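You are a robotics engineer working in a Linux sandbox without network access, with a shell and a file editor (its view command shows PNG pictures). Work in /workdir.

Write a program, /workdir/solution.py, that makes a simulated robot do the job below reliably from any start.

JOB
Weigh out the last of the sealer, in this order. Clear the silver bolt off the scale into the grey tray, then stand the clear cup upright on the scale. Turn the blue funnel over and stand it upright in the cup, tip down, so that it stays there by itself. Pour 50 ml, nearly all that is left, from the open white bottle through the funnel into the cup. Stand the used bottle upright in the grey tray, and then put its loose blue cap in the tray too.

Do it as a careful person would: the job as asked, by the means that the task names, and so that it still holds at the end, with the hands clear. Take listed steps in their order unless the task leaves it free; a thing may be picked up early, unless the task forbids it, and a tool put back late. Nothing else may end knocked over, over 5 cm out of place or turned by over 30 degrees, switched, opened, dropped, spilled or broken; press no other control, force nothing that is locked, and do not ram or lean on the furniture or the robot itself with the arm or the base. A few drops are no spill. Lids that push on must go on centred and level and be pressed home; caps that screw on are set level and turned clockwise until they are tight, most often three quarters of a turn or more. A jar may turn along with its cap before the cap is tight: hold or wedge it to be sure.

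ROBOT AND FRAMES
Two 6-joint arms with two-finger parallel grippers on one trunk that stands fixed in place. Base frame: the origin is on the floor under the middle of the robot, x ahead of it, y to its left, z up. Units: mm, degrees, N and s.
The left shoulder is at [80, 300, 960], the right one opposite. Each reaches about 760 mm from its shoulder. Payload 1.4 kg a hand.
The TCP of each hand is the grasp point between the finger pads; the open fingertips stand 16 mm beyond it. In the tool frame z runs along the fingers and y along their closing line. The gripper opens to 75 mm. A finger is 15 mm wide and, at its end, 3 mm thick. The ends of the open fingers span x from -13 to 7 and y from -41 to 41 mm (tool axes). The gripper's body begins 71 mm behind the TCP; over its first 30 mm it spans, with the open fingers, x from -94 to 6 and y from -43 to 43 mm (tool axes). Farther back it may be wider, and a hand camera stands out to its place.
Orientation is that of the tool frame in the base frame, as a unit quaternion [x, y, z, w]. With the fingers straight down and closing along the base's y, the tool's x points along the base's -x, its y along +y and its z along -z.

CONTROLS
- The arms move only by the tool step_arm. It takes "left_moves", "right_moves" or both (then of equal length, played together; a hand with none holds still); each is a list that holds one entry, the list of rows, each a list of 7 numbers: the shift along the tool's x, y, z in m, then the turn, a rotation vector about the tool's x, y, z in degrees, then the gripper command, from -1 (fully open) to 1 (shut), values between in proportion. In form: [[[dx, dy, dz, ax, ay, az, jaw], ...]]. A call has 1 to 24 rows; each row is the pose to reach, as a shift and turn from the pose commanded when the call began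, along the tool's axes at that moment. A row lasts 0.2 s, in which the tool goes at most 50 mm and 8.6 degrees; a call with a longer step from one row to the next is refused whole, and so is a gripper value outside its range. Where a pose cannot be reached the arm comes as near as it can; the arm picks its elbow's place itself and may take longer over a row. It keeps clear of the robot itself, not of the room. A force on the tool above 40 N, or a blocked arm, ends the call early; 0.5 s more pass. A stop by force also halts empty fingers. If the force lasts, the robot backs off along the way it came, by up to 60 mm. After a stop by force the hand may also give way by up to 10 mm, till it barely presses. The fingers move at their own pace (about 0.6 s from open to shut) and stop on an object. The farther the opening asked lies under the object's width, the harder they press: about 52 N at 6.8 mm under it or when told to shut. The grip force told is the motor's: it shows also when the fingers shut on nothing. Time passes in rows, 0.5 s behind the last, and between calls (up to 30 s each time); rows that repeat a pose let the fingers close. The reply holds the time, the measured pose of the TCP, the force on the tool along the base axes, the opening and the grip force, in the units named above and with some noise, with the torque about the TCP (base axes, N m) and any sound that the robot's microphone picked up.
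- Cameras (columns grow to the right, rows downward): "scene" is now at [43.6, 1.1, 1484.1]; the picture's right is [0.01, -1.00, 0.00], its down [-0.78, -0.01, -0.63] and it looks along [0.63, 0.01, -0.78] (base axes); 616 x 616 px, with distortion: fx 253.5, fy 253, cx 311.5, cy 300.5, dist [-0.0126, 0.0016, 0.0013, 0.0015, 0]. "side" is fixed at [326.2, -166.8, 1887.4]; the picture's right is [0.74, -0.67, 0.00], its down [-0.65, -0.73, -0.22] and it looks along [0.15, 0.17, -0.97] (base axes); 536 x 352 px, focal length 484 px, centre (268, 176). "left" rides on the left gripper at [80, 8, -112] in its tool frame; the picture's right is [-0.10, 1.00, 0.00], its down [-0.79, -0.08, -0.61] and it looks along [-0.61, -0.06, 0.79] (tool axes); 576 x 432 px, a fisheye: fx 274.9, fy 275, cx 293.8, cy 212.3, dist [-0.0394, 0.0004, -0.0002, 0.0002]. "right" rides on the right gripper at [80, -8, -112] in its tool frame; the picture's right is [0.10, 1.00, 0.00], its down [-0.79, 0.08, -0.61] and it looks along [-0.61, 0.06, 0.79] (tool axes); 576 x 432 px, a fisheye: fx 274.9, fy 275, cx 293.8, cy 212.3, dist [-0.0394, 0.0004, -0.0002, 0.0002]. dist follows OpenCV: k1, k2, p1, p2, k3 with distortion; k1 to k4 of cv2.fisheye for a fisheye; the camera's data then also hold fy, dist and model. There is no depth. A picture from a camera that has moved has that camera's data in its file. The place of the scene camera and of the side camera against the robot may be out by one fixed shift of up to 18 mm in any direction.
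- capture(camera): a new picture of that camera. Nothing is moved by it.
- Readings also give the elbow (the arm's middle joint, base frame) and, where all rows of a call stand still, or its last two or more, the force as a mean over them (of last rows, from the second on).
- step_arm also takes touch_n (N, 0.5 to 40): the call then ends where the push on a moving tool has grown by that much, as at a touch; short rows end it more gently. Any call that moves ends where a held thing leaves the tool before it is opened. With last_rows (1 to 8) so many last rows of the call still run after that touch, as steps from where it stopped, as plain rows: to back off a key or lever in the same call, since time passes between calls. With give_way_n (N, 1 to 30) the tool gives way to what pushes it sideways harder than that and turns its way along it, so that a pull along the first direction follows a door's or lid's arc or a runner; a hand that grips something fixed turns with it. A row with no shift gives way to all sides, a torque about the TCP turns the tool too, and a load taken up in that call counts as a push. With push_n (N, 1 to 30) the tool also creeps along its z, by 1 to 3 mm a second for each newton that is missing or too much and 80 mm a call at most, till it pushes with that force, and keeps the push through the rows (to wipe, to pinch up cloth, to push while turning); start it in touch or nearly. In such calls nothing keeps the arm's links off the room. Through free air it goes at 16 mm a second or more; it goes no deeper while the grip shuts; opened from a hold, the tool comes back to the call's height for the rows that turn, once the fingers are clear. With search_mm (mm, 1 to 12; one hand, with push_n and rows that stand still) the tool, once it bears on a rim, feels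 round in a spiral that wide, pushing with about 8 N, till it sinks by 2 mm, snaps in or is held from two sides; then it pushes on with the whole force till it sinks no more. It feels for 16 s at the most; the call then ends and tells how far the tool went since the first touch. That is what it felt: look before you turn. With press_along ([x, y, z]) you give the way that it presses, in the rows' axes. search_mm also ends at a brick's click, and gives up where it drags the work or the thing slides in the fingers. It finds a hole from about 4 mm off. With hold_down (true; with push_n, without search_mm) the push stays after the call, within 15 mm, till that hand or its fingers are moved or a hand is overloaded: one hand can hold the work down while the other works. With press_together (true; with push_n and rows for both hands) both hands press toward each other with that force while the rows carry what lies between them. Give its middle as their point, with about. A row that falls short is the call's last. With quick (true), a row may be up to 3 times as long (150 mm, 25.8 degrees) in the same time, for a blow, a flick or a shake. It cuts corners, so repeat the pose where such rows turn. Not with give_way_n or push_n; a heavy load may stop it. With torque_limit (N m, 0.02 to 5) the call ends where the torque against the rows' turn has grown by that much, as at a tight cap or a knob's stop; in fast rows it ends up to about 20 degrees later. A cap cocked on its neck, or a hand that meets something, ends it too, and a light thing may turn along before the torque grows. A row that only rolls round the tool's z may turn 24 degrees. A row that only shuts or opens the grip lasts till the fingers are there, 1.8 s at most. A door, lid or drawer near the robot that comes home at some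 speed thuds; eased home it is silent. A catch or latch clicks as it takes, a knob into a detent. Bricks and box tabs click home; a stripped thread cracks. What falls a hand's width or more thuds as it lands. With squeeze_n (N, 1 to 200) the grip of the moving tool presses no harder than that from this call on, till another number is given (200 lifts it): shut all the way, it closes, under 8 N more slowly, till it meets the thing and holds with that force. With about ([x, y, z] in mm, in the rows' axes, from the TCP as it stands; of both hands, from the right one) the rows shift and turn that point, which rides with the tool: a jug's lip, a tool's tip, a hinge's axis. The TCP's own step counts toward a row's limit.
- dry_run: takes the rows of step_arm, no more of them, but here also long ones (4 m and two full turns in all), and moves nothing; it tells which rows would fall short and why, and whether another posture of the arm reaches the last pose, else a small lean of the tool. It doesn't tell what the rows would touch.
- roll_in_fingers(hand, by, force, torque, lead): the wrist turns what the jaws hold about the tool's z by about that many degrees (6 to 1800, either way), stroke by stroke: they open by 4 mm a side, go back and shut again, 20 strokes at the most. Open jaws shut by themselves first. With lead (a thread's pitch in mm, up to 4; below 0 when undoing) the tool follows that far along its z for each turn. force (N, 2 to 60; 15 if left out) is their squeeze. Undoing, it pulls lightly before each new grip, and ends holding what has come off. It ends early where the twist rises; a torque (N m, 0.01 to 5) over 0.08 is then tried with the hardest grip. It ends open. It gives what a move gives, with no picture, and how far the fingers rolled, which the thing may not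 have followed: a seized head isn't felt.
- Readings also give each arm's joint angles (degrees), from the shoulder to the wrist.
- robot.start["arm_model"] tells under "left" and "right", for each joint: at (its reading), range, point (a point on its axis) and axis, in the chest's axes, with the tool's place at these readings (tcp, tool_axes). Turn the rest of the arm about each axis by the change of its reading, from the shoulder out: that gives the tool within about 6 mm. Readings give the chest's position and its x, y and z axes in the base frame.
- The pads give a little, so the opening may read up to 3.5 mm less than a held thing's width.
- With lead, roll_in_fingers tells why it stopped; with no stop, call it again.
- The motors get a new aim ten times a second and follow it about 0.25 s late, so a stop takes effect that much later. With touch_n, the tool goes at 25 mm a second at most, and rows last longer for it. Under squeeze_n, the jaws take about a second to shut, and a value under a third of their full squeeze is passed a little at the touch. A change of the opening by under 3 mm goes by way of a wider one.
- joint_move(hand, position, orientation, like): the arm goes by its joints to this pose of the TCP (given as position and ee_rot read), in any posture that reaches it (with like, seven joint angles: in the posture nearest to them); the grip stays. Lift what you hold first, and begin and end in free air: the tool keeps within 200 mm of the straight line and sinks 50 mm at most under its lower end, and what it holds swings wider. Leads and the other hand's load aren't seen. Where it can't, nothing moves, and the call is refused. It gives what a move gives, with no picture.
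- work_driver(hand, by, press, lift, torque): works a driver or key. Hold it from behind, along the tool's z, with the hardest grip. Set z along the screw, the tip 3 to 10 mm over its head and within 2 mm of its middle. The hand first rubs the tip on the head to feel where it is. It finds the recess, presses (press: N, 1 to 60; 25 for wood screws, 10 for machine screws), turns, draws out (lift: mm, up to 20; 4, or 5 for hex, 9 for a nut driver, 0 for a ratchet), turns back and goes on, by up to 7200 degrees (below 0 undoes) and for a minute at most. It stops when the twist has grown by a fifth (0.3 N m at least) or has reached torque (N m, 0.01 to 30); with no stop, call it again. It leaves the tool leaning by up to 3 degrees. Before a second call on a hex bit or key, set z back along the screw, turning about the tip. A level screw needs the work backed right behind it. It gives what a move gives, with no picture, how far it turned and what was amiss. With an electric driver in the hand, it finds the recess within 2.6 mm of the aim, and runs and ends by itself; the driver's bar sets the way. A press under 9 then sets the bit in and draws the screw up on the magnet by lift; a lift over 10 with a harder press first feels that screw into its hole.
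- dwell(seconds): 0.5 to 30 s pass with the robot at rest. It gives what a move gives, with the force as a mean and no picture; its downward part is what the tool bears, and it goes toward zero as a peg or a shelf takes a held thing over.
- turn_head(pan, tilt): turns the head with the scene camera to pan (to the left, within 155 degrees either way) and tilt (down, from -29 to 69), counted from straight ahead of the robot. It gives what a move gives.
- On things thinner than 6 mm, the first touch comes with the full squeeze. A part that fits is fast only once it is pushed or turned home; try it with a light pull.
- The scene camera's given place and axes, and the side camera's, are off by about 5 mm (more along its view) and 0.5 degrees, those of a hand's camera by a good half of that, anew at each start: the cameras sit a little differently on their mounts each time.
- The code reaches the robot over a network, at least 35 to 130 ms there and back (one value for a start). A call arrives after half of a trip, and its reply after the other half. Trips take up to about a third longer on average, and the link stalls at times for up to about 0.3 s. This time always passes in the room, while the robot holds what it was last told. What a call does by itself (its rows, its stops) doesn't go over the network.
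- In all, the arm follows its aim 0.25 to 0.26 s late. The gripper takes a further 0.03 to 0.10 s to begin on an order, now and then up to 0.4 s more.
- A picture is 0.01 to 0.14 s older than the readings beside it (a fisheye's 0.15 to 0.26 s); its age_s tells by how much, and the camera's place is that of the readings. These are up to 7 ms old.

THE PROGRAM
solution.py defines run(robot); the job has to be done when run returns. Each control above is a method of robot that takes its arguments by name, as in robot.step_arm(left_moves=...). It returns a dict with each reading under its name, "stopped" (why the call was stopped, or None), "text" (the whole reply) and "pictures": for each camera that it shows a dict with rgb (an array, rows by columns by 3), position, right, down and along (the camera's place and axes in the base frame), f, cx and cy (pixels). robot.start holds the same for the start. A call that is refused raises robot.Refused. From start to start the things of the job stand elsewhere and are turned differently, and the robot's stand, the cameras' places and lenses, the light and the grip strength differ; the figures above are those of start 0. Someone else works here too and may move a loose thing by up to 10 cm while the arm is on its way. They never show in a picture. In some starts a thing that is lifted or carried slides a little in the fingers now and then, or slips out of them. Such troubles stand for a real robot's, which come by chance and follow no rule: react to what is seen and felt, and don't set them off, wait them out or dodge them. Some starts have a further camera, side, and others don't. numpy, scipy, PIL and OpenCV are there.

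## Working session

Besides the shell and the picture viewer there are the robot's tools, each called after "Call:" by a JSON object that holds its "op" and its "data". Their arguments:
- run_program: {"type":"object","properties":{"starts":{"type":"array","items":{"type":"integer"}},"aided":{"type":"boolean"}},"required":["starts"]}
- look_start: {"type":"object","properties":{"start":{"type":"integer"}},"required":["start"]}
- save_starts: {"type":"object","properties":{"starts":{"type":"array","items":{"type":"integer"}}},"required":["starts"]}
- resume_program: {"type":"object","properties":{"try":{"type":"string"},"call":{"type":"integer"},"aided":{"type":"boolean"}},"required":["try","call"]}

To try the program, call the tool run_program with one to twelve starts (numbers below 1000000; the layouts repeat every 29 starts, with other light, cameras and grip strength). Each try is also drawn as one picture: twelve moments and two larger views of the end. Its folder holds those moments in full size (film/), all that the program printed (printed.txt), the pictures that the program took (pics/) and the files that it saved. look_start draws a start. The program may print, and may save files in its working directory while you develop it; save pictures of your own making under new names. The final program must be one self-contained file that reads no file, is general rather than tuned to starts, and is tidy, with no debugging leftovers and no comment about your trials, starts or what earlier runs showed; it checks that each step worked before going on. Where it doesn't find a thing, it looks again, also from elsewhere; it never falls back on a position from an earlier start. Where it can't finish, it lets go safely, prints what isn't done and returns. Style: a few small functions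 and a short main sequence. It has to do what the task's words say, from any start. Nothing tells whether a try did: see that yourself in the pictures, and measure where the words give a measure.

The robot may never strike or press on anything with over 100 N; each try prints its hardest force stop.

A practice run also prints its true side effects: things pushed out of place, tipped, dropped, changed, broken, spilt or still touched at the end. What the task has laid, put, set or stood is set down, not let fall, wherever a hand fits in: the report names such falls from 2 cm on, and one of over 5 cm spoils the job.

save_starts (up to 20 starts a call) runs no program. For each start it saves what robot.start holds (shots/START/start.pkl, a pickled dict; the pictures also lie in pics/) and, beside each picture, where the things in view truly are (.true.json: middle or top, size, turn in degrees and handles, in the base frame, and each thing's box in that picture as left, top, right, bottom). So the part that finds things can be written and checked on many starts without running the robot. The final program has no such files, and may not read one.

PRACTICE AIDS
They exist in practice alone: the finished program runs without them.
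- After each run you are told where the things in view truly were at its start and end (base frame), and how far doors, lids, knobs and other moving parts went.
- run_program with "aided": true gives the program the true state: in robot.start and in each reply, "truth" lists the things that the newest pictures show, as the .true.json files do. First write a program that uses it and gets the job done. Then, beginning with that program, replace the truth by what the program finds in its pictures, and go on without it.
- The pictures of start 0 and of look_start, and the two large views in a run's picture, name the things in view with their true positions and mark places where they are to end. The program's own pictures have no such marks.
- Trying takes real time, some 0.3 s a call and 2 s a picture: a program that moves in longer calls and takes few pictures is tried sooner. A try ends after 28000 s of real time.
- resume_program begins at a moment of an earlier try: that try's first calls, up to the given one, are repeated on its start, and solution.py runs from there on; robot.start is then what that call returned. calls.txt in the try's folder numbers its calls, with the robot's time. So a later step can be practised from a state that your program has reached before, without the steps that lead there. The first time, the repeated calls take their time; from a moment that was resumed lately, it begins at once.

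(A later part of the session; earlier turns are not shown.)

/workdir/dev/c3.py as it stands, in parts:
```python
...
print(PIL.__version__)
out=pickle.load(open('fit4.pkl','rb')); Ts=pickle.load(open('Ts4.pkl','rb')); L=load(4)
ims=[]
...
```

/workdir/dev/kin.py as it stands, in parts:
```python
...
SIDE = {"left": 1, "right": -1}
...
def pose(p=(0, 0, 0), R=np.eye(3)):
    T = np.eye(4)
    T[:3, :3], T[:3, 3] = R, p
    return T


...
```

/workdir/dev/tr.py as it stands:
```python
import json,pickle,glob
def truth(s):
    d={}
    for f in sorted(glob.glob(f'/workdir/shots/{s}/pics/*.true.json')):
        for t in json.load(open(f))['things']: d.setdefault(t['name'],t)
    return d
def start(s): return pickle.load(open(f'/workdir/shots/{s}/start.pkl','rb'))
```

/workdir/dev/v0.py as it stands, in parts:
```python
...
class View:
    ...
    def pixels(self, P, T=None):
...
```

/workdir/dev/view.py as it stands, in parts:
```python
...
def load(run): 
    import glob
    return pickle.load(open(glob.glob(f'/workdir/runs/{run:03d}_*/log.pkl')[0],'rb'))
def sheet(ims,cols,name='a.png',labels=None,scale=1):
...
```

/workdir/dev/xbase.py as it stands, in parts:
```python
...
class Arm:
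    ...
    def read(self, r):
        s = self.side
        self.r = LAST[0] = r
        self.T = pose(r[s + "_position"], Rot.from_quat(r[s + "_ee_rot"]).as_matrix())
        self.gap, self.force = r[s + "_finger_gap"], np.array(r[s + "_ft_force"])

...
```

View /workdir/dev/a.png

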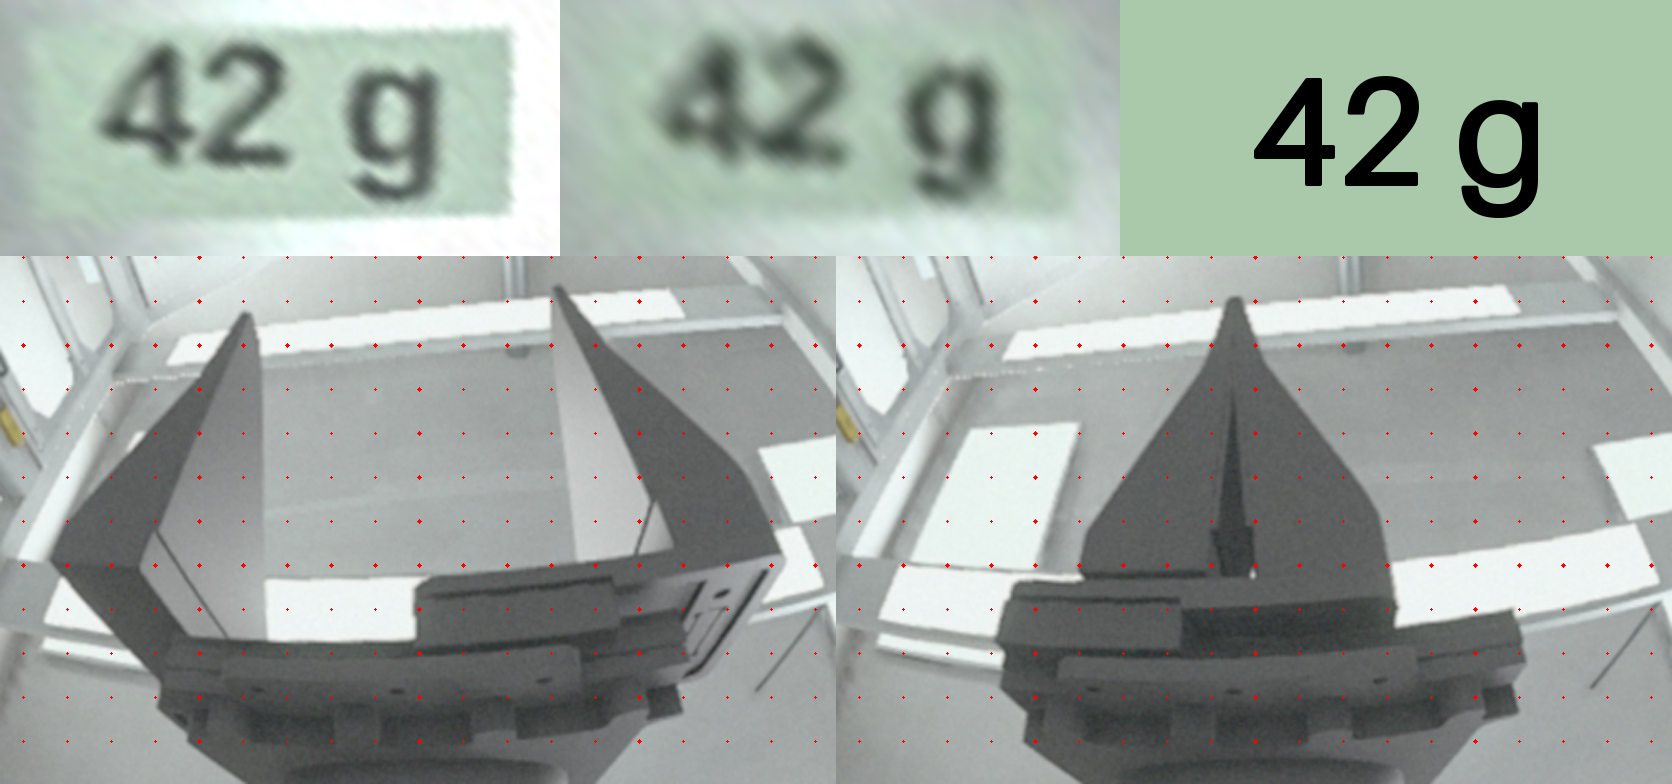

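```bash
cd /workdir/dev; cat > c4.py <<'E'
from v0 import *; from view import *; from tr import *
np.set_printoptions(precision=1,suppress=True,linewidth=200)
L=load(4)
def get(t,c): return [x for x in L if x[0]==t and x[1]==c][0]
def hand(rd,c): return pose(rd[c+'_position'],Rot.from_quat(rd[c+'_ee_rot']).as_matrix())
x=get('mutual1','left'); v=View(x[2]['pictures']['left']); M=np.linalg.inv(hand(x[3],'left'))@v.T
print(np.round(M,4).tolist())
f=lambda a:np.array([110+(a[0]%836)/2.2-.5,160+(a[1]-256)/2.2-.5])
for n,a,b,s in [('corner',(781,553),(1390,575),1),('kink',(745,475),(1380,515),1),('kink2',(607,350),(1260,360),1),('tip',(558,286),(1239,297),1),('ltip',(246,313),(1231,297),-1),('lkink',(85,500),(1090,520),-1),('lcorner',(52,560),(1080,573),-1),('inner',(675,548),(1255,578),1),('inner2',(652,498),(1250,527),1),('rack',(418,583),(1008,587),1)]:
    r=least_squares(lambda P:np.r_[v.pixels(P+[0,37.5*s,0],M)-f(a),v.pixels(P,M)-f(b)],[0,0,-20.]); print(n,r.x,r.fun)
print('tips',v.pixels(np.array([[7,-38.5,14],[7,38.5,14.]]),M))
# fingertips in all starts
res=[]
for s in range(40):
    a=start(s); row=[]
    for c in SIDE:
        g=cv2.GaussianBlur(a['pictures'][c]['rgb'].astype(np.float32).mean(2),(0,0),.7)
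        for u0 in (222,363):
            w=g[160:215,u0-15:u0+15]; thr=(np.median(w[:8])+w[-1].min())/2
            n,lab=cv2.connectedComponents((w<thr).astype(np.uint8)); m=lab==lab[-1,w[-1].argmin()]
            top=np.nonzero(m.any(1))[0][0]; row+=[u0-15+np.nonzero(m[top+1])[0].mean(),160+top] if top>0 and top<50 else [np.nan]*2
    res.append(row)
res=np.array(res); print(np.nanmedian(res,0)); print((res-np.nanmedian(res,0))[:14])
ims=[]
for t,c,box in (('mutual1','side',None),('mutual0','side',None)):
    x=get(t,c); ims.append((255*(x[2]['pictures'][c]['rgb']/255)**.6).astype(np.uint8))
sheet(ims,2,scale=1.6)
E
python3 c4.py
```

```text
[[-0.099, -0.7871, -0.6088, 79.9307], [0.9951, -0.0773, -0.0619, 8.5], [0.0016, -0.612, 0.7909, -111.2496], [0.0, 0.0, 0.0, 1.0]]
corner [  5.7  22.4 -66.3] [-0.9 -3.9  0.4  3.6]
kink [  3.3  23.1 -50.6] [ 0.5  3.  -0.3 -2.8]
kink2 [  7.9   4.9 -14.8] [-0.1 -0.9  0.1  0.9]
tip [ 6.8  0.4 13.1] [-0.  -0.1  0.   0.1]
ltip [ 6.5 -1.5 13.6] [-0.  -0.3  0.   0.3]
lkink [  0.  -26.9 -44.6] [-0.1  4.6 -0.1 -4.1]
lcorner [  6.9 -23.3 -62.5] [-0.1  0.7  0.  -0.6]
inner [  8.2   3.2 -65. ] [ 0.1  0.4 -0.  -0.4]
inner2 [  7.4   2.5 -54.8] [ 0.2  1.2 -0.1 -1.2]
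rack [  7.7 -34.5 -65.9] [ 0.   0.8  0.  -0.8]
tips [[222.1 183.8]
 [363.8 171.8]]
[222.  185.  364.5 173.  221.  172.  364.  184. ]
[[ -1.    0.   -1.5   0.    0.5   7.   -2.    7. ]
 [ -4.5   0.   -3.5   0.    2.   -1.    4.    1. ]
 [  1.5   1.    2.5   1.   -3.5  -7.    0.   -7. ]
 [  5.    2.    2.5   2.    3.   -5.    4.5  -5. ]
 [  4.    1.    3.    2.   -3.5   1.   -5.    1. ]
 [  1.5   0.    3.    0.    3.    0.    2.5   0. ]
 [ -2.    4.   -3.    4.    2.5   3.  -10.5   1. ]
 [ -5.   -3.   -3.5  -4.   -4.5  -4.   -4.   -4. ]
 [ -1.5   0.    0.    1.   -3.5   3.   -3.5   3. ]
 [ -2.    0.   -0.5  -2.   -4.5  -3.   -0.5  -2. ]
 [  0.5  -4.    3.5  -5.    2.5   3.   -4.    2. ]
 [ -5.5   9.   -3.   10.    4.    1.    2.5   1. ]
 [ -2.   -2.   -1.5  -2.    0.   -2.   -2.5  -1. ]
 [  3.5   2.    0.5   1.   -0.5  -1.   -2.   -2. ]]
```

View /workdir/dev/a.png

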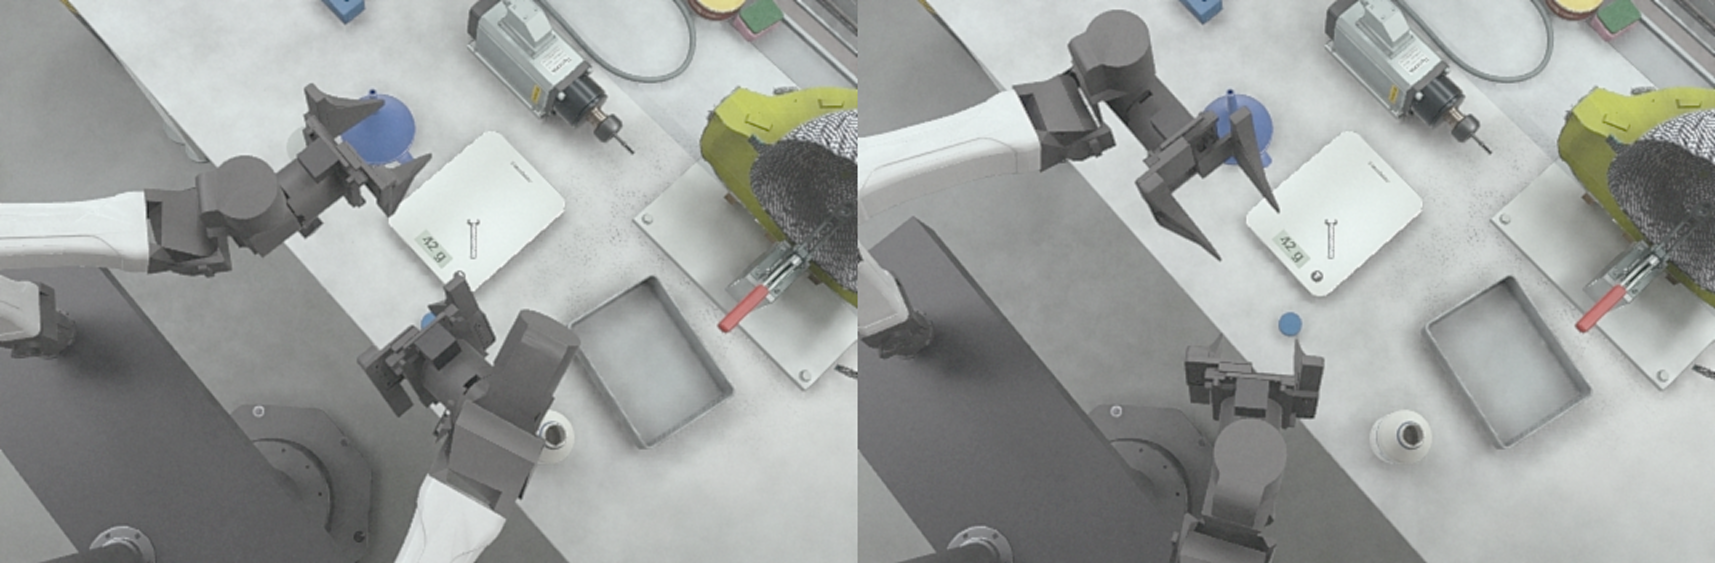

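```bash
cd /workdir/dev; cat > p1_geometry.py <<'E'
"""Weigh out 50 ml of sealer: clear the scale, set up cup and funnel, pour, tidy up.

Things are found by fitting their outlines to the edges in the pictures. Poses are 4 x 4 matrices; units are mm and
degrees.
"""
from itertools import product

import cv2
import numpy as np
from PIL import Image, ImageDraw, ImageFont
from scipy.spatial.transform import Rotation

BENCH = 800.0
UP = np.array([0.0, 0.0, 1.0])


class Trouble(Exception):
    """A step could not be done."""


# ---------------------------------------------------------------- poses and arm geometry

def turn(axis, degrees):
    c, s = np.cos(np.radians(degrees)), np.sin(np.radians(degrees))
    return np.array({"x": [[1, 0, 0], [0, c, -s], [0, s, c]], "y": [[c, 0, s], [0, 1, 0], [-s, 0, c]],
                     "z": [[c, -s, 0], [s, c, 0], [0, 0, 1]]}[axis])


def pose(place=(0, 0, 0), axes=np.eye(3)):
    T = np.eye(4)
    T[:3, :3], T[:3, 3] = axes, place
    return T


def inv(T):
    return pose(-T[:3, 3] @ T[:3, :3], T[:3, :3].T)


def put(T, points):
    return np.asarray(points, float) @ T[:3, :3].T + T[:3, 3]


def moved(T, shift, spin=(0, 0, 0)):
    """T shifted, and turned about its own origin, along the base axes."""
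    return pose(T[:3, 3] + shift, Rotation.from_rotvec(spin, degrees=True).as_matrix() @ T[:3, :3])


def between(A, B):
    """The shift and the spin that move A to B."""
    return B[:3, 3] - A[:3, 3], Rotation.from_matrix(B[:3, :3] @ A[:3, :3].T).as_rotvec(degrees=True)


def size(v):
    return np.linalg.norm(v, axis=-1)


def bearing(v):
    return np.degrees(np.arctan2(v[1], v[0]))


def tilt(T):
    return np.degrees(np.arccos(np.clip(T[2, 2], -1, 1)))


def aim(heading, pitch, roll=0.0):
    """Tool axes with the fingers toward heading and pitch degrees below level."""
    return turn("z", heading) @ turn("y", 90 + pitch) @ turn("z", roll)


UPPER_ARM, FOREARM, ELBOW_BEND, WRIST = 264.0, 252.3, 13.76, 74.0
WRIST_TO_TCP = np.array([44.0, 0.0, 166.5])
LIMITS = np.array([[-140, -88, 24, -88, -88, -118], [140, 118, 175, 88, 88, 118]])


def forward(base, q):
    """Tool pose, wrist and elbow of the arm at base, at joint angles q."""
    swing = turn("z", q[0])
    elbow = base + swing @ ([20, 0, 0] + UPPER_ARM * turn("y", q[1]) @ UP)
    wrist = elbow + FOREARM * swing @ turn("y", q[1] + q[2] - ELBOW_BEND) @ UP
    link = swing @ turn("y", q[1] + q[2] + q[3])
    axes = link @ turn("x", q[4]) @ turn("z", q[5])
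    return pose(wrist + WRIST * link @ UP + axes @ WRIST_TO_TCP, axes), wrist, elbow


def inverse(base, T):
    """Joint angles for tool pose T; the elbow comes out stretched where T is too far off."""
    w = put(T, -WRIST_TO_TCP) - base
    M = turn("z", -bearing(w)) @ T[:3, :3]
    pitch = (np.arctan2(M[0, 2], M[2, 2]) + 1) % (2 * np.pi) - 1
    out, up = size(w[:2]) - 20 - WRIST * np.sin(pitch), w[2] - WRIST * np.cos(pitch)
    bend = np.arccos(np.clip((out ** 2 + up ** 2 - UPPER_ARM ** 2 - FOREARM ** 2) / (2 * UPPER_ARM * FOREARM), -1, 1))
    lean = np.arctan2(out, up) - np.arctan2(FOREARM * np.sin(bend), UPPER_ARM + FOREARM * np.cos(bend))
    q = np.degrees([0, lean, bend, pitch - lean - bend, -np.arcsin(M[1, 2].clip(-1, 1)), np.arctan2(M[1, 0], M[1, 1])])
    return q + [bearing(w), 0, ELBOW_BEND, -ELBOW_BEND, 0, 0]


def loft(*sections):
    """Points on a solid that runs through rectangles (z, x from, x to, y from, y to)."""
    cuts = np.vstack([np.linspace(a, b, int(abs(a[0] - b[0]) / 17) + 2) for a, b in zip(sections, sections[1:])])
    return np.array([(x, y, z) for z, x0, x1, y0, y1 in cuts for x in np.linspace(x0, x1, int((x1 - x0) / 25) + 2)
                     for y in np.linspace(y0, y1, int((y1 - y0) / 25) + 2)])


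FINGER = loft((15, -10, 7, 0, 3), (-15, -32, 7, 0, 6), (-50, -62, 7, 2, 24), (-68, -78, 7, 2, 24))
HAND_BODY = [loft((-66, -94, 7, -45, 45), (-101, -94, 7, -45, 45)), loft((-101, -76, -12, -32, 32), (-200, -76, -12, -32, 32)),
             loft((-112, -12, 70, -12, 12), (-128, -12, 70, -12, 12)), loft((-104, 70, 100, -18, 18), (-134, 70, 100, -18, 18))]


def hand_parts(gap):
    """Two fingers, gripper body, wrist, camera stalk and camera, as points in the tool frame."""
    finger = FINGER + [0, gap / 2, 0]
    return [finger, finger * [1, -1, 1]] + HAND_BODY

E
cat > p2_things.py <<'E'

# ---------------------------------------------------------------- shapes of the things

# Kinds of edge: weights of the steps in brightness and in blueness toward the inside; 1 if either sign will do.
BLUE, NOT_BLUE, DARK, FAINT, ANY = (0, .25, 0), (0, -.25, 0), (-.25, 0, 0), (-.8, 0, 0), (.4, 0, 1)


def edge(corners, kind, step=4.0):
    """Rows of point, direction and kind along a line through corners that has the inside on its left."""
    corners = np.asarray(corners, float)
    run = np.r_[0, np.cumsum(size(np.diff(corners, axis=0)))]
    at = np.linspace(0, run[-1], int(run[-1] / step) + 2)
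    at = (at[1:] + at[:-1]) / 2
    here, ahead = (np.array([np.interp(s, run, c) for c in corners.T]).T for s in (at, at + .01))
    return np.c_[here, (ahead - here) * 100, np.tile(kind, (len(at), 1))]


def ring(radius, height, kind, middle=(0, 0)):
    a = np.linspace(0, 2 * np.pi, 73)
    return edge(np.c_[middle[0] + radius * np.cos(a), middle[1] + radius * np.sin(a), height + 0 * a], kind)


def frame(width, length, radius, height, kind, middle=(0, 0)):
    corners = [(middle[0] + sx * (width / 2 - radius) + radius * np.cos(a),
                middle[1] + sy * (length / 2 - radius) + radius * np.sin(a), height)
               for k, (sx, sy) in enumerate([(1, 1), (-1, 1), (-1, -1), (1, -1)])
               for a in np.radians(90 * k + np.linspace(0, 90, 7))]
    return edge(corners + corners[:1], kind, 7.0)


class Thing:
    """A thing at pose T, with its origin under its middle and its z upward when it stands."""

    def __init__(self, name, height, marks):
        self.name, self.height, self.marks, self.T = name, height, list(marks), None

    def outline(self, eye, T):
        """The edges that it would show at T to a camera at eye."""
        rows = np.vstack(self.marks + self.silhouette(put(inv(T), eye)))
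        return np.c_[put(T, rows[:, :3]), rows[:, 3:6] @ T[:3, :3].T, rows[:, 6:]]

    def distance(self, points):
        """How far points lie outside it."""
        p = put(inv(self.T), points)
        beside, beyond = self.beside(p), np.maximum(-p[..., 2], p[..., 2] - self.height)
        return np.hypot(beside.clip(0), beyond.clip(0)) + np.maximum(beside, beyond).clip(None, 0)


class Box(Thing):
    def __init__(self, name, extent, marks=(), hollow=False):
        super().__init__(name, extent[2], marks)
        self.half, self.hollow = np.array(extent[:2]) / 2, hollow

    def beside(self, p):
        d = (abs(p[..., :2]) - self.half).max(-1)
        return abs(d + 2) - 2 if self.hollow else d

    def silhouette(self, eye):
        if not self.hollow:
            return []
        foot = frame(*(2 * self.half - 3), 8, 0, DARK)
        return [foot[np.cross(eye - foot[:, :3], foot[:, 3:6])[:, 2] > 30]]


class Round(Thing):
    """A solid of revolution with a profile of (radius, height); bands are rings seen on its near side only."""

    def __init__(self, name, profile, kind, marks=(), bands=()):
        super().__init__(name, profile[-1][1], marks)
        self.profile = np.array([(0, 0), *profile, (0, self.height)], float)
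        self.kind, self.bands = kind, bands
        self.rings = [ring(r, h, kind) for r, h in profile]
        self.skin = np.vstack([ring(self.radius(h), h, kind)[::3, :3] for h in np.linspace(0, self.height, 9)])

    def radius(self, height):
        return np.interp(height, self.profile[1:-1, 1], self.profile[1:-1, 0])

    def beside(self, p):
        return size(p[..., :2]) - self.radius(p[..., 2])

    def silhouette(self, eye):
        rows = [b[np.cross(eye - b[:, :3], b[:, 3:6])[:, 2] > .2 * size(eye[:2])] for b in self.bands]
        (r, h), (dr, dh) = self.profile[:-1].T, np.diff(self.profile, axis=0).T
        level = dh * r + dr * (eye[2] - h)
        for i, rim in enumerate(self.rings):
            toward = rim[:, :2] @ eye[:2] / r[i + 1]
            below, above = dh[i] * toward > level[i], dh[i + 1] * toward > level[i + 1]
            if dr[i] * dh[i + 1] > dh[i] * dr[i + 1]:
                rows += [rim[above & ~below], rim[below & ~above] * np.repeat([1, -1, 1], 3)]
            if abs(level[i]) < dh[i] * size(eye[:2]):
                for sign in (1, -1):
                    a = np.arctan2(eye[1], eye[0]) + sign * np.arccos(level[i] / (dh[i] * size(eye[:2])))
                    rows.append(edge([(s * np.cos(a), s * np.sin(a), z) for s, z in self.profile[i:i + 2][::sign]], self.kind))
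        return rows


DISPLAY = (0, -85.6)
TAB = [(58, -10.5, 1), (72, -10.5, 1), (77, -5.5, 1), (77, 5.5, 1), (72, 10.5, 1), (58, 10.5, 1)]
scale = Box("scale", (170, 220, 18), [frame(169, 219, 20, 18, ANY), frame(59, 22.3, 1, 18, ANY, DISPLAY),
                                      ring(9, 20, DARK, (55, -86))])
tray = Box("tray", (200, 150, 45), [frame(197, 147, 8, 45, ANY)], hollow=True)
bolt = Round("bolt", [(9.3, 0), (9.3, 7), (5, 7.1), (5, 58)], DARK)
cup = Round("cup", [(25.5, 0), (33.8, 70)], FAINT)
cap = Round("cap", [(16.7, 0), (16.7, 16)], BLUE)
funnel = Round("funnel", [(57.3, 0), (57.3, 6.2), (8.2, 71), (5.2, 125)], BLUE, [edge(TAB, (0, .25, 1), 3.0)])
bottle = Round("bottle", [(30, 0), (33, 4), (33, 116), (14.5, 149), (14.5, 168)], ANY, [ring(12.3, 168, DARK)],
               [ring(33, 83.3, BLUE), ring(33, 95, NOT_BLUE), ring(16.5, 147.5, BLUE), ring(15, 152, NOT_BLUE)])

E
cat > p3_vision.py <<'E'

# ---------------------------------------------------------------- fitting outlines to pictures

class View:
    """A picture, with its camera at pose T (x right, y down, z ahead)."""

    def __init__(self, picture):
        self.lens, self.rgb = picture, picture["rgb"].astype(np.float32)
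        axes = Rotation.from_matrix(np.array([picture["right"], picture["down"], picture["along"]]).T)
        self.T = pose(picture["position"], axes.as_matrix())
        red, green, blue = np.moveaxis(self.rgb * 200 / np.percentile(self.rgb[::4, ::4], 85, axis=(0, 1)).clip(1), 2, 0)
        self.tones = np.dstack([(red + green + blue) / 3, blue - red]).astype(np.float32)
        self.sharp, self.soft = (np.dstack(np.gradient(cv2.GaussianBlur(self.tones, (0, 0), s), axis=(1, 0))) * k
                                 for s, k in ((.9, 1), (1.8, 1.6)))
        v, u = np.indices(self.rgb.shape[:2])
        self.open = np.pad(np.hypot(u - picture["cx"], v - picture["cy"])[3:-3, 3:-3] < 278, 3).astype(np.uint8)

    def pixels(self, points, T=None):
        c = self.lens
        x, y, z = np.moveaxis(put(inv(self.T if T is None else T), points), -1, 0)
        if c["model"] == "fisheye":
            r = np.hypot(x, y) + 1e-9
            angle = np.arctan2(r, z)
            k = angle * np.polyval([*c["dist"][::-1], 1], np.minimum(angle ** 2, 3)) / r
            x, y = x * k, y * k
        else:
            k1, k2, p1, p2, _ = c["dist"]
            x, y = (x / z.clip(1)).clip(-3, 3), (y / z.clip(1)).clip(-3, 3)
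            r = x * x + y * y
            k = 1 + k1 * r + k2 * r * r + 2 * p1 * y + 2 * p2 * x
            x, y = x * k + p2 * r, y * k + p1 * r
        return np.stack([c["cx"] + c["f"] * x, c["cy"] + c["fy"] * y], -1)

    def cover(self, points, margin):
        """Leave out the part of the picture that a convex solid covers."""
        hull = cv2.convexHull(self.pixels(points).round().astype(np.int32))
        cv2.fillConvexPoly(self.open, hull, 0)
        cv2.polylines(self.open, [hull], True, 0, 2 * margin)

    def trace(self, rows):
        """Pixels of outline rows and their normals toward the inside."""
        uv = self.pixels(rows[:, :3])
        du, dv = (self.pixels(rows[:, :3] + rows[:, 3:6]) - uv).T
        return uv, np.c_[dv, -du] / (np.hypot(du, dv)[:, None] + 1e-9)

    def edges(self, slopes, uv, normals, rows):
        """At pixels uv (any number for each row): the step across the outline, and how well it fits (-1 to 1)."""
        g = sample(slopes, uv)
        gu, gv = g[..., 0] * rows[:, 6] + g[..., 1] * rows[:, 7], g[..., 2] * rows[:, 6] + g[..., 3] * rows[:, 7]
        across, along = gu * normals[:, 0] + gv * normals[:, 1], gu * normals[:, 1] - gv * normals[:, 0]
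        across = np.where(rows[:, 8] > 0, abs(across), across)
        return across, (across.clip(0) ** 2 - along ** 2 * (.5 + rows[:, 8] / 2)) / (gu ** 2 + gv ** 2 + 1) * sample(self.open, uv)


def sample(image, uv):
    return cv2.remap(image, uv.astype(np.float32), None, cv2.INTER_LINEAR)


def in_sight(view, thing, others):
    """The rows of a thing's outline that are in the picture and hidden by nothing, and their share of all."""
    rows = thing.outline(view.T[:3, 3], thing.T)
    seen = sample(view.open, view.pixels(rows[None, :, :3]))[0] > 0
    back = view.T[:3, 3] - rows[:, :3]
    rays = rows[:, :3] + np.minimum(np.geomspace(8, 260, 18)[:, None] / size(back), 1)[..., None] * back
    for other in {thing, *others} - {tray, cup, bolt}:
        seen &= other.distance(rays).min(0) > -3
    return rows[seen], seen.mean()


def nearest_edges(view, rows, reach):
    """For each row: its pixel, its normal, how far along that the likeliest edge lies, and that edge's weight."""
    uv, normals = view.trace(rows)
    s = np.arange(-np.ceil(2.5 * reach), np.ceil(2.5 * reach) + .1, .5)
    step, fit = view.edges(view.sharp, uv + s[:, None, None] * normals, normals, rows)
    peaks = (step[1:-1] > step[:-2]) & (step[1:-1] >= step[2:])
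    weight = peaks * fit[1:-1].clip(0) * np.exp(-.5 * (s[1:-1, None] / reach) ** 2)
    k, i = (weight * step[1:-1].clip(0) ** .2).argmax(0), np.arange(len(rows))
    a, b, c = step[(k - 1).clip(0), i], step[k + 1, i], step[(k + 3).clip(0, len(s) - 1), i]
    return uv, normals, s[k + 1] + .5 * np.clip((a - c) / np.minimum(a - 2 * b + c, -1e-6), -1, 1), weight[k, i]


def adjust(views, things, free, reaches=(4, 3, 2, 2, 1.5, 1, 1), others=()):
    """Move the views and things in free, each given as (spread in mm, in degrees), till the outlines lie on edges."""
    before = {x: x.T for x in free}
    stiff = np.concatenate([np.r_[np.ones(3) * mm, np.ones(3) * deg] for mm, deg in free.values()]).clip(1e-3) ** -2.0
    for reach in reaches:
        A, b = np.diag(stiff), stiff * np.concatenate([np.r_[between(x.T, before[x])] for x in free])
        for view, thing in product(views, things):
            rows, _ = in_sight(view, thing, [*things, *others])
            if not len(rows):
                continue
            uv, normals, off, weight = nearest_edges(view, rows, reach)
            push = np.stack([((view.pixels(rows[:, :3] + .1 * e) - uv) * normals).sum(1) * 10 for e in np.eye(3)], 1)
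            J = np.hstack([((x is thing) - (x is view)) * np.c_[push, np.radians(np.cross(rows[:, :3] - x.T[:3, 3], push))]
                           for x in free])
            A += J.T * weight @ J / reach ** 2
            b += J.T * weight @ off / reach ** 2
        for x, change in zip(free, np.linalg.solve(A, b).reshape(-1, 2, 3)):
            x.T = moved(x.T, *change)


def support(view, thing, others=()):
    """How well the picture bears out the visible outline of a thing (0 to 1), and the share of it that is visible."""
    rows, share = in_sight(view, thing, others)
    return (nearest_edges(view, rows, 1.3)[3].mean() if len(rows) else 0.0), share


def scan(view, thing, poses, reach, step):
    """The likeliest few places of a thing that lies up to reach beside one of poses."""
    grid = np.arange(-reach, reach + .1, step)
    shifts = np.array(list(product(grid, grid, [0])))
    found = []
    for T in poses:
        rows = thing.outline(view.T[:3, 3], T)
        rows = rows[::len(rows) // 60 + 1]
        fit = view.edges(view.soft, view.pixels(rows[:, :3] + shifts[:, None]), view.trace(rows)[1], rows)[1].mean(1)
        found.append((fit.max(), moved(T, shifts[fit.argmax()])))
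    return [T for _, T in sorted(found, key=lambda x: -x[0])[:6]]


SLIDING = ((10, 10, 0), (0, 0, 15))


def best_fit(views, thing, poses, others, spread=SLIDING):
    """Fit a thing from each of poses, leave it at the best, and tell how well that is borne out."""
    tried = []
    for thing.T in poses:
        adjust(views, [thing], {thing: spread}, (3, 2, 1.5, 1, 1), others)
        fit, share = np.array([support(view, thing, others) for view in views]).T
        tried.append((fit @ share / max(share.sum(), .6), thing.T))
    fit, thing.T = max(tried, key=lambda x: x[0])
    return fit

E
cat > t1.py <<'E'
exec(''.join(open(f).read() for f in ('p1_geometry.py','p2_things.py','p3_vision.py')))
from tr import *; from view import sheet
import time,sys
np.set_printoptions(precision=1,suppress=True,linewidth=200)
NAMES={scale:'kitchen scale',tray:'scrap tray',funnel:'funnel',bottle:'laminate sealer bottle',cap:'lid',cup:'mixing cup'}
def tpose(t): return pose([*t["centre"][:2], t["foot_top_z"][0]], turn("z", t["yaw"])) @ pose([-10.5 * (t["name"] == "funnel"), 0, 0])
def draw(v, things, k=2):
    im = cv2.resize(v.lens["rgb"], None, fx=k, fy=k, interpolation=cv2.INTER_CUBIC)
    for t in things:
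        rows,_=in_sight(v,t,things)
        if not len(rows): continue
        uv,n,off,w=nearest_edges(v,rows,1.3)
        for u,x in zip((uv + .5) * k - .5,w): cv2.circle(im, tuple(np.round(u).astype(int)), 1, (0,200,0) if x>.4 else (255, 0, 0), -1)
    return im
if __name__=='__main__':
  for s in range(int(sys.argv[1]),int(sys.argv[2])):
    v=View(start(s)['pictures']['scene']); tt=truth(s); done=[]; t0=time.time(); line=''
    for th in NAMES:
        yaws={scale:range(-114,-60,8),tray:np.arange(0,180,7.5)}.get(th,[-90])
        c=scan(v,th,[pose((x,y,BENCH),turn('z',a)) for x in range(300,800,100) for y in range(-500,500,100) for a in yaws],49,7 if len(yaws)>1 else 4.9)
        f=best_fit([v],th,c,done); done.append(th)
    T0=v.T
    adjust([v],done,{v:(10,.6),**{t:((30,30,0),(0,0,15)) for t in done}})
    e=np.array([(t.T-tpose(tt[NAMES[t]]))[:2,3] for t in done]); m=np.median(e,0)
    print(s,' '.join('%s %.2f/%.1f %.0f'%(t.name[:3],*support(v,t,done),size(d-m)) for t,d in zip(done,e)),m,*between(T0,v.T),'%.0fs'%(time.time()-t0))
E
(python3 t1.py 0 15 > o1 &  python3 t1.py 15 30 > o2; wait); cat o1 o2
```

```text
0 sca 0.88/1.0 1 tra 0.73/1.0 2 fun 0.77/1.0 4 bot 0.50/1.0 2 cap 0.76/1.0 2 cup 0.76/1.0 2 [-6.2  2.7] [-7.7 -0.9 13.5] [ 0.3 -0.5 -0. ] 3s
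1 sca 0.95/1.0 0 tra 0.76/1.0 5 fun 0.80/1.0 4 bot 0.63/1.0 1 cap 0.73/1.0 2 cup 0.79/1.0 1 [-5.1  4. ] [ 1.5 -0.7  2.4] [ 0.2  0.3 -0. ] 3s
2 sca 0.88/1.0 1 tra 0.71/1.0 3 fun 0.71/1.0 2 bot 0.61/1.0 2 cap 0.65/1.0 0 cup 0.77/1.0 3 [-0.5  4. ] [-6.7 -1.5 21.7] [ 0.5 -0.  -0. ] 3s
3 sca 0.92/1.0 0 tra 0.51/1.0 377 fun 0.78/1.0 2 bot 0.54/1.0 3 cap 0.75/1.0 3 cup 0.88/1.0 2 [-6.1  0.4] [-3.6 -0.6  7.3] [ 0.1 -0.3 -0. ] 3s
4 sca 0.92/1.0 0 tra 0.50/0.8 343 fun 0.44/1.0 2 bot 0.57/0.9 3 cap 0.79/1.0 2 cup 0.84/1.0 2 [-4.5  3.4] [-3.5 -1.1 24.1] [-0.1  0.2  0. ] 3s
5 sca 0.93/1.0 1 tra 0.58/1.0 379 fun 0.66/1.0 3 bot 0.54/1.0 2 cap 0.80/1.0 2 cup 0.87/1.0 1 [3.3 2.4] [-0.5  0.8 11.1] [-0.3  0.3  0. ] 3s
6 sca 0.92/1.0 1 tra 0.58/1.0 345 fun 0.63/1.0 2 bot 0.55/1.0 6 cap 0.69/1.0 5 cup 0.84/1.0 3 [-10.4   4.3] [-8.1  0.8 22.7] [-0.2 -0.4  0.1] 3s
7 sca 0.94/1.0 0 tra 0.61/1.0 301 fun 0.78/1.0 2 bot 0.45/1.0 2 cap 0.73/1.0 2 cup 0.73/1.0 2 [ 2.3 -0.7] [-1.7 -2.9 15.3] [ 0.5  0.4 -0.1] 3s
8 sca 0.93/1.0 1 tra 0.58/1.0 288 fun 0.61/1.0 3 bot 0.55/1.0 1 cap 0.71/1.0 3 cup 0.72/1.0 1 [-5.3 -3.8] [-4.3 -0.7 14.8] [ 0.1 -0.1  0. ] 3s
9 sca 0.90/1.0 1 tra 0.44/1.0 370 fun 0.79/1.0 3 bot 0.49/1.0 3 cap 0.72/1.0 2 cup 0.66/1.0 1 [-6.5  8.6] [-1.1  1.  17.5] [-0.2  0.5  0. ] 3s
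10 sca 0.92/1.0 1 tra 0.52/1.0 236 fun 0.71/1.0 4 bot 0.62/1.0 1 cap 0.74/1.0 3 cup 0.80/1.0 0 [2.  8.9] [-1.1 -0.5 19.4] [ 0.1  0.6 -0. ] 3s
11 sca 0.91/1.0 2 tra 0.52/1.0 344 fun 0.73/1.0 3 bot 0.40/1.0 2 cap 0.78/1.0 541 cup 0.88/1.0 0 [-2.5 -3.1] [-3.3 -0.8 22.8] [-0.1  0.4 -0. ] 3s
12 sca 0.84/1.0 0 tra 0.71/1.0 3 fun 0.78/1.0 5 bot 0.59/1.0 1 cap 0.79/1.0 2 cup 0.74/1.0 2 [2.6 2.9] [-2.5  1.7 14.1] [-0.4  0.2  0.1] 3s
13 sca 0.84/1.0 0 tra 0.75/1.0 2 fun 0.79/1.0 3 bot 0.57/1.0 1 cap 0.76/1.0 3 cup 0.82/1.0 2 [-6.1 -7.9] [-6.4 -1.2 19.1] [ 0.1 -0.2 -0. ] 3s
14 sca 0.89/1.0 1 tra 0.55/1.0 204 fun 0.56/1.0 3 bot 0.51/1.0 1 cap 0.80/1.0 2 cup 0.85/1.0 0 [-3.   0.1] [-4.  -2.3 19.9] [ 0.4  0.2 -0. ] 3s
15 sca 0.94/1.0 1 tra 0.56/1.0 366 fun 0.66/1.0 1 bot 0.53/1.0 6 cap 0.77/1.0 4 cup 0.87/1.0 3 [-4.9 10.1] [-3.1  0.5 13.5] [-0.2  0.   0. ] 3s
16 sca 0.94/1.0 2 tra 0.63/1.0 2 fun 0.76/1.0 4 bot 0.49/1.0 2 cap 0.73/1.0 2 cup 0.66/1.0 3 [-8.4  3.5] [-5.5 -1.2 21.1] [ 0.1  0.1 -0. ] 3s
17 sca 0.90/1.0 1 tra 0.65/1.0 2 fun 0.81/1.0 3 bot 0.54/1.0 3 cap 0.81/1.0 1 cup 0.75/1.0 3 [-0.4  6.1] [-7.1  1.3 24.1] [-0.2 -0.   0. ] 3s
18 sca 0.88/1.0 0 tra 0.58/0.8 323 fun 0.67/1.0 2 bot 0.54/1.0 1 cap 0.78/1.0 3 cup 0.76/1.0 3 [-1.5  5.1] [-4.7  0.2 19.5] [-0.3  0.1  0. ] 3s
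19 sca 0.91/1.0 0 tra 0.69/1.0 3 fun 0.73/1.0 3 bot 0.59/1.0 1 cap 0.65/1.0 5 cup 0.86/1.0 1 [8.1 1.4] [-2.9  1.1 20. ] [-0.3  0.4  0. ] 3s
20 sca 0.83/1.0 2 tra 0.46/1.0 272 fun 0.78/1.0 5 bot 0.56/1.0 3 cap 0.77/1.0 0 cup 0.74/1.0 1 [-2.4  0.2] [-2.8 -1.3  7.6] [ 0.3 -0.2 -0. ] 3s
21 sca 0.88/1.0 1 tra 0.48/1.0 354 fun 0.81/1.0 3 bot 0.55/1.0 1 cap 0.75/1.0 3 cup 0.81/1.0 0 [0.  2.1] [-2.5 -3.4 12.9] [ 0.6  0.2 -0.1] 3s
22 sca 0.92/1.0 1 tra 0.56/1.0 269 fun 0.66/1.0 2 bot 0.54/1.0 4 cap 0.81/1.0 2 cup 0.86/1.0 2 [-6.3 -8.7] [-1.7  1.4 21.6] [-0.4  0.5  0. ] 3s
23 sca 0.93/1.0 0 tra 0.47/1.0 278 fun 0.80/1.0 1 bot 0.56/1.0 0 cap 0.80/1.0 2 cup 0.80/1.0 2 [3.1 4.7] [-4.1 -0.6 10.4] [ 0.1 -0.3 -0. ] 3s
24 sca 0.85/1.0 1 tra 0.50/1.0 306 fun 0.53/1.0 2 bot 0.27/1.0 516 cap 0.80/1.0 1 cup 0.82/1.0 2 [-5.6  0.3] [-2.   0.7 17.1] [-0.2  0.4  0. ] 3s
25 sca 0.94/1.0 1 tra 0.53/1.0 392 fun 0.79/1.0 3 bot 0.53/1.0 1 cap 0.75/1.0 541 cup 0.88/1.0 0 [-7.4  1.4] [-3.1 -0.7 11.2] [-0. -0. -0.] 3s
26 sca 0.79/1.0 2 tra 0.49/1.0 385 fun 0.76/1.0 2 bot 0.28/1.0 437 cap 0.83/1.0 2 cup 0.86/1.0 1 [-12.5   6.9] [-5.4 -1.9 17.6] [ 0.1 -0.  -0. ] 3s
27 sca 0.93/1.0 1 tra 0.49/1.0 365 fun 0.80/1.0 3 bot 0.58/1.0 1 cap 0.80/1.0 2 cup 0.84/1.0 0 [ 3.3 -0.3] [-6.8 -0.5 21.9] [ 0.  -0.2  0. ] 3s
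28 sca 0.93/1.0 1 tra 0.54/1.0 378 fun 0.70/1.0 1 bot 0.56/1.0 4 cap 0.85/1.0 2 cup 0.89/1.0 1 [-7.8  3.6] [-3.3 -1.  19.1] [ 0.1  0.3 -0. ] 3s
29 sca 0.90/1.0 1 tra 0.75/1.0 7 fun 0.81/1.0 7 bot 0.55/1.0 5 cap 0.72/1.0 1 cup 0.49/1.0 1 [6.7 0.6] [-4.4 -2.3 16.2] [ 0.5  0.1 -0.1] 3s
```

```bash
cd /workdir/dev; cat > t2.py <<'E'
from t1 import *
ims=[]
for s in (2,7,17,22):
    v=View(start(s)['pictures']['scene']); tt=truth(s); done=list(NAMES)
    for t in done: t.T=tpose(tt[NAMES[t]])
    T0=v.T
    adjust([v],done,{v:(15,.8)},(6,5,4,3,3,2,2,1.5,1,1))
    print(s,' '.join('%s %.2f/%.1f'%(t.name[:3],*support(v,t,done)) for t in done),*between(T0,v.T))
    c=v.pixels(scale.T[:3,3]+[-50,-60,0])*3
    ims.append(cv2.getRectSubPix(draw(v,done,3),(900,440),tuple(map(float,c))))
sheet(ims,2)
E
python3 t2.py
```

```text
2 sca 0.87/1.0 tra 0.70/1.0 fun 0.69/1.0 bot 0.60/1.0 cap 0.63/1.0 cup 0.75/1.0 [-4.9 -4.9 15.7] [ 0.5 -0.2 -0.2]
7 sca 0.93/1.0 tra 0.61/0.9 fun 0.77/1.0 bot 0.43/1.0 cap 0.71/1.0 cup 0.70/1.0 [-8.6  5.2 12.6] [ 0.1  0.  -0.4]
17 sca 0.89/1.0 tra 0.65/1.0 fun 0.78/1.0 bot 0.54/1.0 cap 0.78/1.0 cup 0.72/1.0 [-3.9  3.2 17.1] [-0.6 -0.2 -0.3]
22 sca 0.91/1.0 tra 0.70/0.9 fun 0.65/1.0 bot 0.50/1.0 cap 0.78/1.0 cup 0.85/1.0 [ 1.6  7.3 11.6] [-0.3 -0.1  0.3]
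```

View /workdir/dev/a.png

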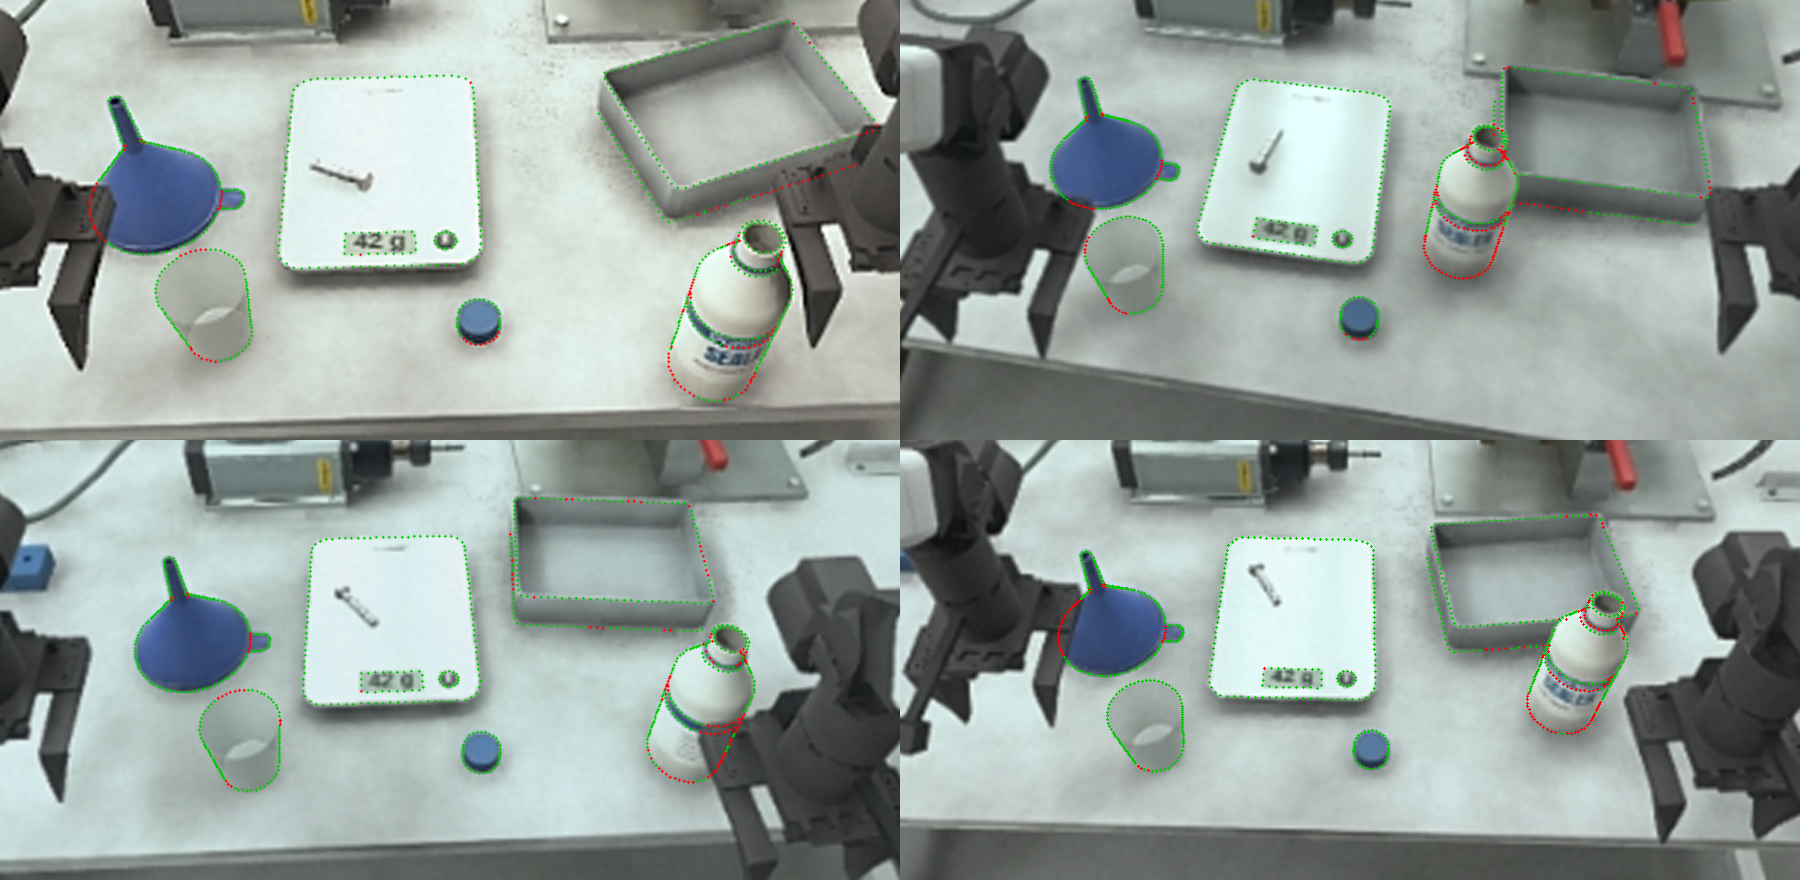

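```bash
cd /workdir/dev; cat > t3.py <<'E'
from t1 import *
from scipy.optimize import least_squares
import pickle
SIDE=('left','right')
def hand(rd,c): return pose(rd[c+'_position'],Rotation.from_quat(rd[c+'_ee_rot']).as_matrix())
views=[]
for s in range(40):
    a=start(s)
    for c in SIDE:
        v=View(a['pictures'][c]); v.T=inv(hand(a,c))@v.T; v.T0=v.T; v.c=c; v.soft=v.tones=v.rgb=None; views.append(v)
for c in SIDE: print(c,np.mean([v.T0[:3,3] for v in views if v.c==c],0),np.std([v.T0[:3,3] for v in views if v.c==c],0))
def mk(p):
    C=np.array([(7,p[0],-42),(7,p[1],-15),(7,p[2],p[3]),(7,37.5,p[3]),(p[4],37.5,p[3]),(p[5],38,-15),(p[6],39.3,-40)])
    f=Box('fingers',(0,0,0),[edge(C,DARK,2.),edge(C[::-1]*[1,-1,1],DARK,2.)]); f.T=np.eye(4); return f
p=np.array([56,42.5,39,13.5,-7,-32,-55.])
f=mk(p); v=views[0]; print(support(v,f)); 
if support(v,f)[0]<.2:
    DARK=(.25,0,0); print('flip')
from scipy.spatial import cKDTree
for it in range(7):
    f=mk(p); A=np.eye(len(p))*1; b=np.zeros(len(p))
    for v in views:
        v.T=v.T0; adjust([v],[f],{v:(2,.3)},(5,4,3,2,1,1))
        rows,_=in_sight(v,f,[]); uv,n,off,w=nearest_edges(v,rows,4 if it<3 else 1.5)
        J=[]
        for e in np.eye(len(p)):
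            P2=mk(p+.01*e).outline(v.T[:3,3],np.eye(4))[:,:3]; d,i=cKDTree(P2).query(rows[:,:3]); J.append(((v.pixels(P2[i])-uv)*n).sum(1)/.01*(d<.05))
        J=np.array(J).T; A+=J.T*w@J; b+=J.T*w@off
    p+=1.3*np.linalg.solve(A,b)
    print(p,np.percentile([support(v,f)[0] for v in views],[0,10,50])*100)
for c in SIDE:
    d=np.array([np.r_[between(v.T0,v.T)] for v in views if v.c==c]); print(c,d.mean(0),d.std(0))
sheet([draw(v,[f],3)[480:930,400:1400] for v in views[12:16]],2,scale=.8)
# machines
import v0
out=pickle.load(open('fit4.pkl','rb')); Ts=pickle.load(open('Ts4.pkl','rb'))
for name,obs in {'lever tip':{'right1':(827-576,1038-864),'right2':(1203-1152,1037-864),'right3':(8,1542-1296),'right0':(235,1152-864),'left5':(1428-1152,692-432)},
  'mould left tab':{'right1':(932-576,1127-864),'right2':(1285-1152,1135-864),'left2':(1452-1152,268)},
  'spindle front top left':{'left3':(500,650-432),'left2':(1602-1152,168),'left5':(1688-1152,597-432)}}.items():
    r=least_squares(lambda P:np.concatenate([out[k][1].pixels(P,Ts[k])-u for k,u in obs.items()]),[800,-200,900.]); print(name,r.x,np.abs(r.fun).max())
E
python3 t3.py
```

```text
left [  80.2    7.8 -111.6] [0.3 0.3 0.2]
right [  80.2   -7.5 -111.5] [1.  0.9 0.2]
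(np.float64(0.580383243555243), np.float64(1.0))
[ 54.3  43.7  38.1  13.8  -9.1 -31.2 -52. ] [60.1 67.6 73.9]
[ 54.7  43.4  38.3  14.2  -7.9 -31.1 -52. ] [68.3 75.4 82.5]
[ 54.7  43.5  38.2  14.3  -7.7 -31.1 -51.8] [68.8 76.1 83.6]
[ 54.7  43.5  38.3  14.3  -7.7 -31.1 -51.8] [68.7 76.3 83.6]
[ 54.7  43.5  38.3  14.2  -7.7 -31.  -51.8] [68.8 76.4 83.6]
[ 54.7  43.5  38.3  14.2  -7.7 -31.  -51.7] [68.9 76.5 83.6]
[ 54.7  43.5  38.3  14.2  -7.7 -31.  -51.7] [68.8 76.6 83.6]
left [-1.1 -0.1 -0.6 -0.2 -0.  -0. ] [2.  1.3 2.8 0.1 0.1 0.1]
right [-1.8  0.5 -0.2  0.  -0.1 -0. ] [2.6 1.4 2.6 0.1 0.1 0.1]
lever tip [ 722.2 -296.9  914.1] 3.281194672277138
mould left tab [925.1 -93.9 969.5] 9.875303608968409
spindle front top left [813.7 247.6 874.8] 2.8739924040981464
```

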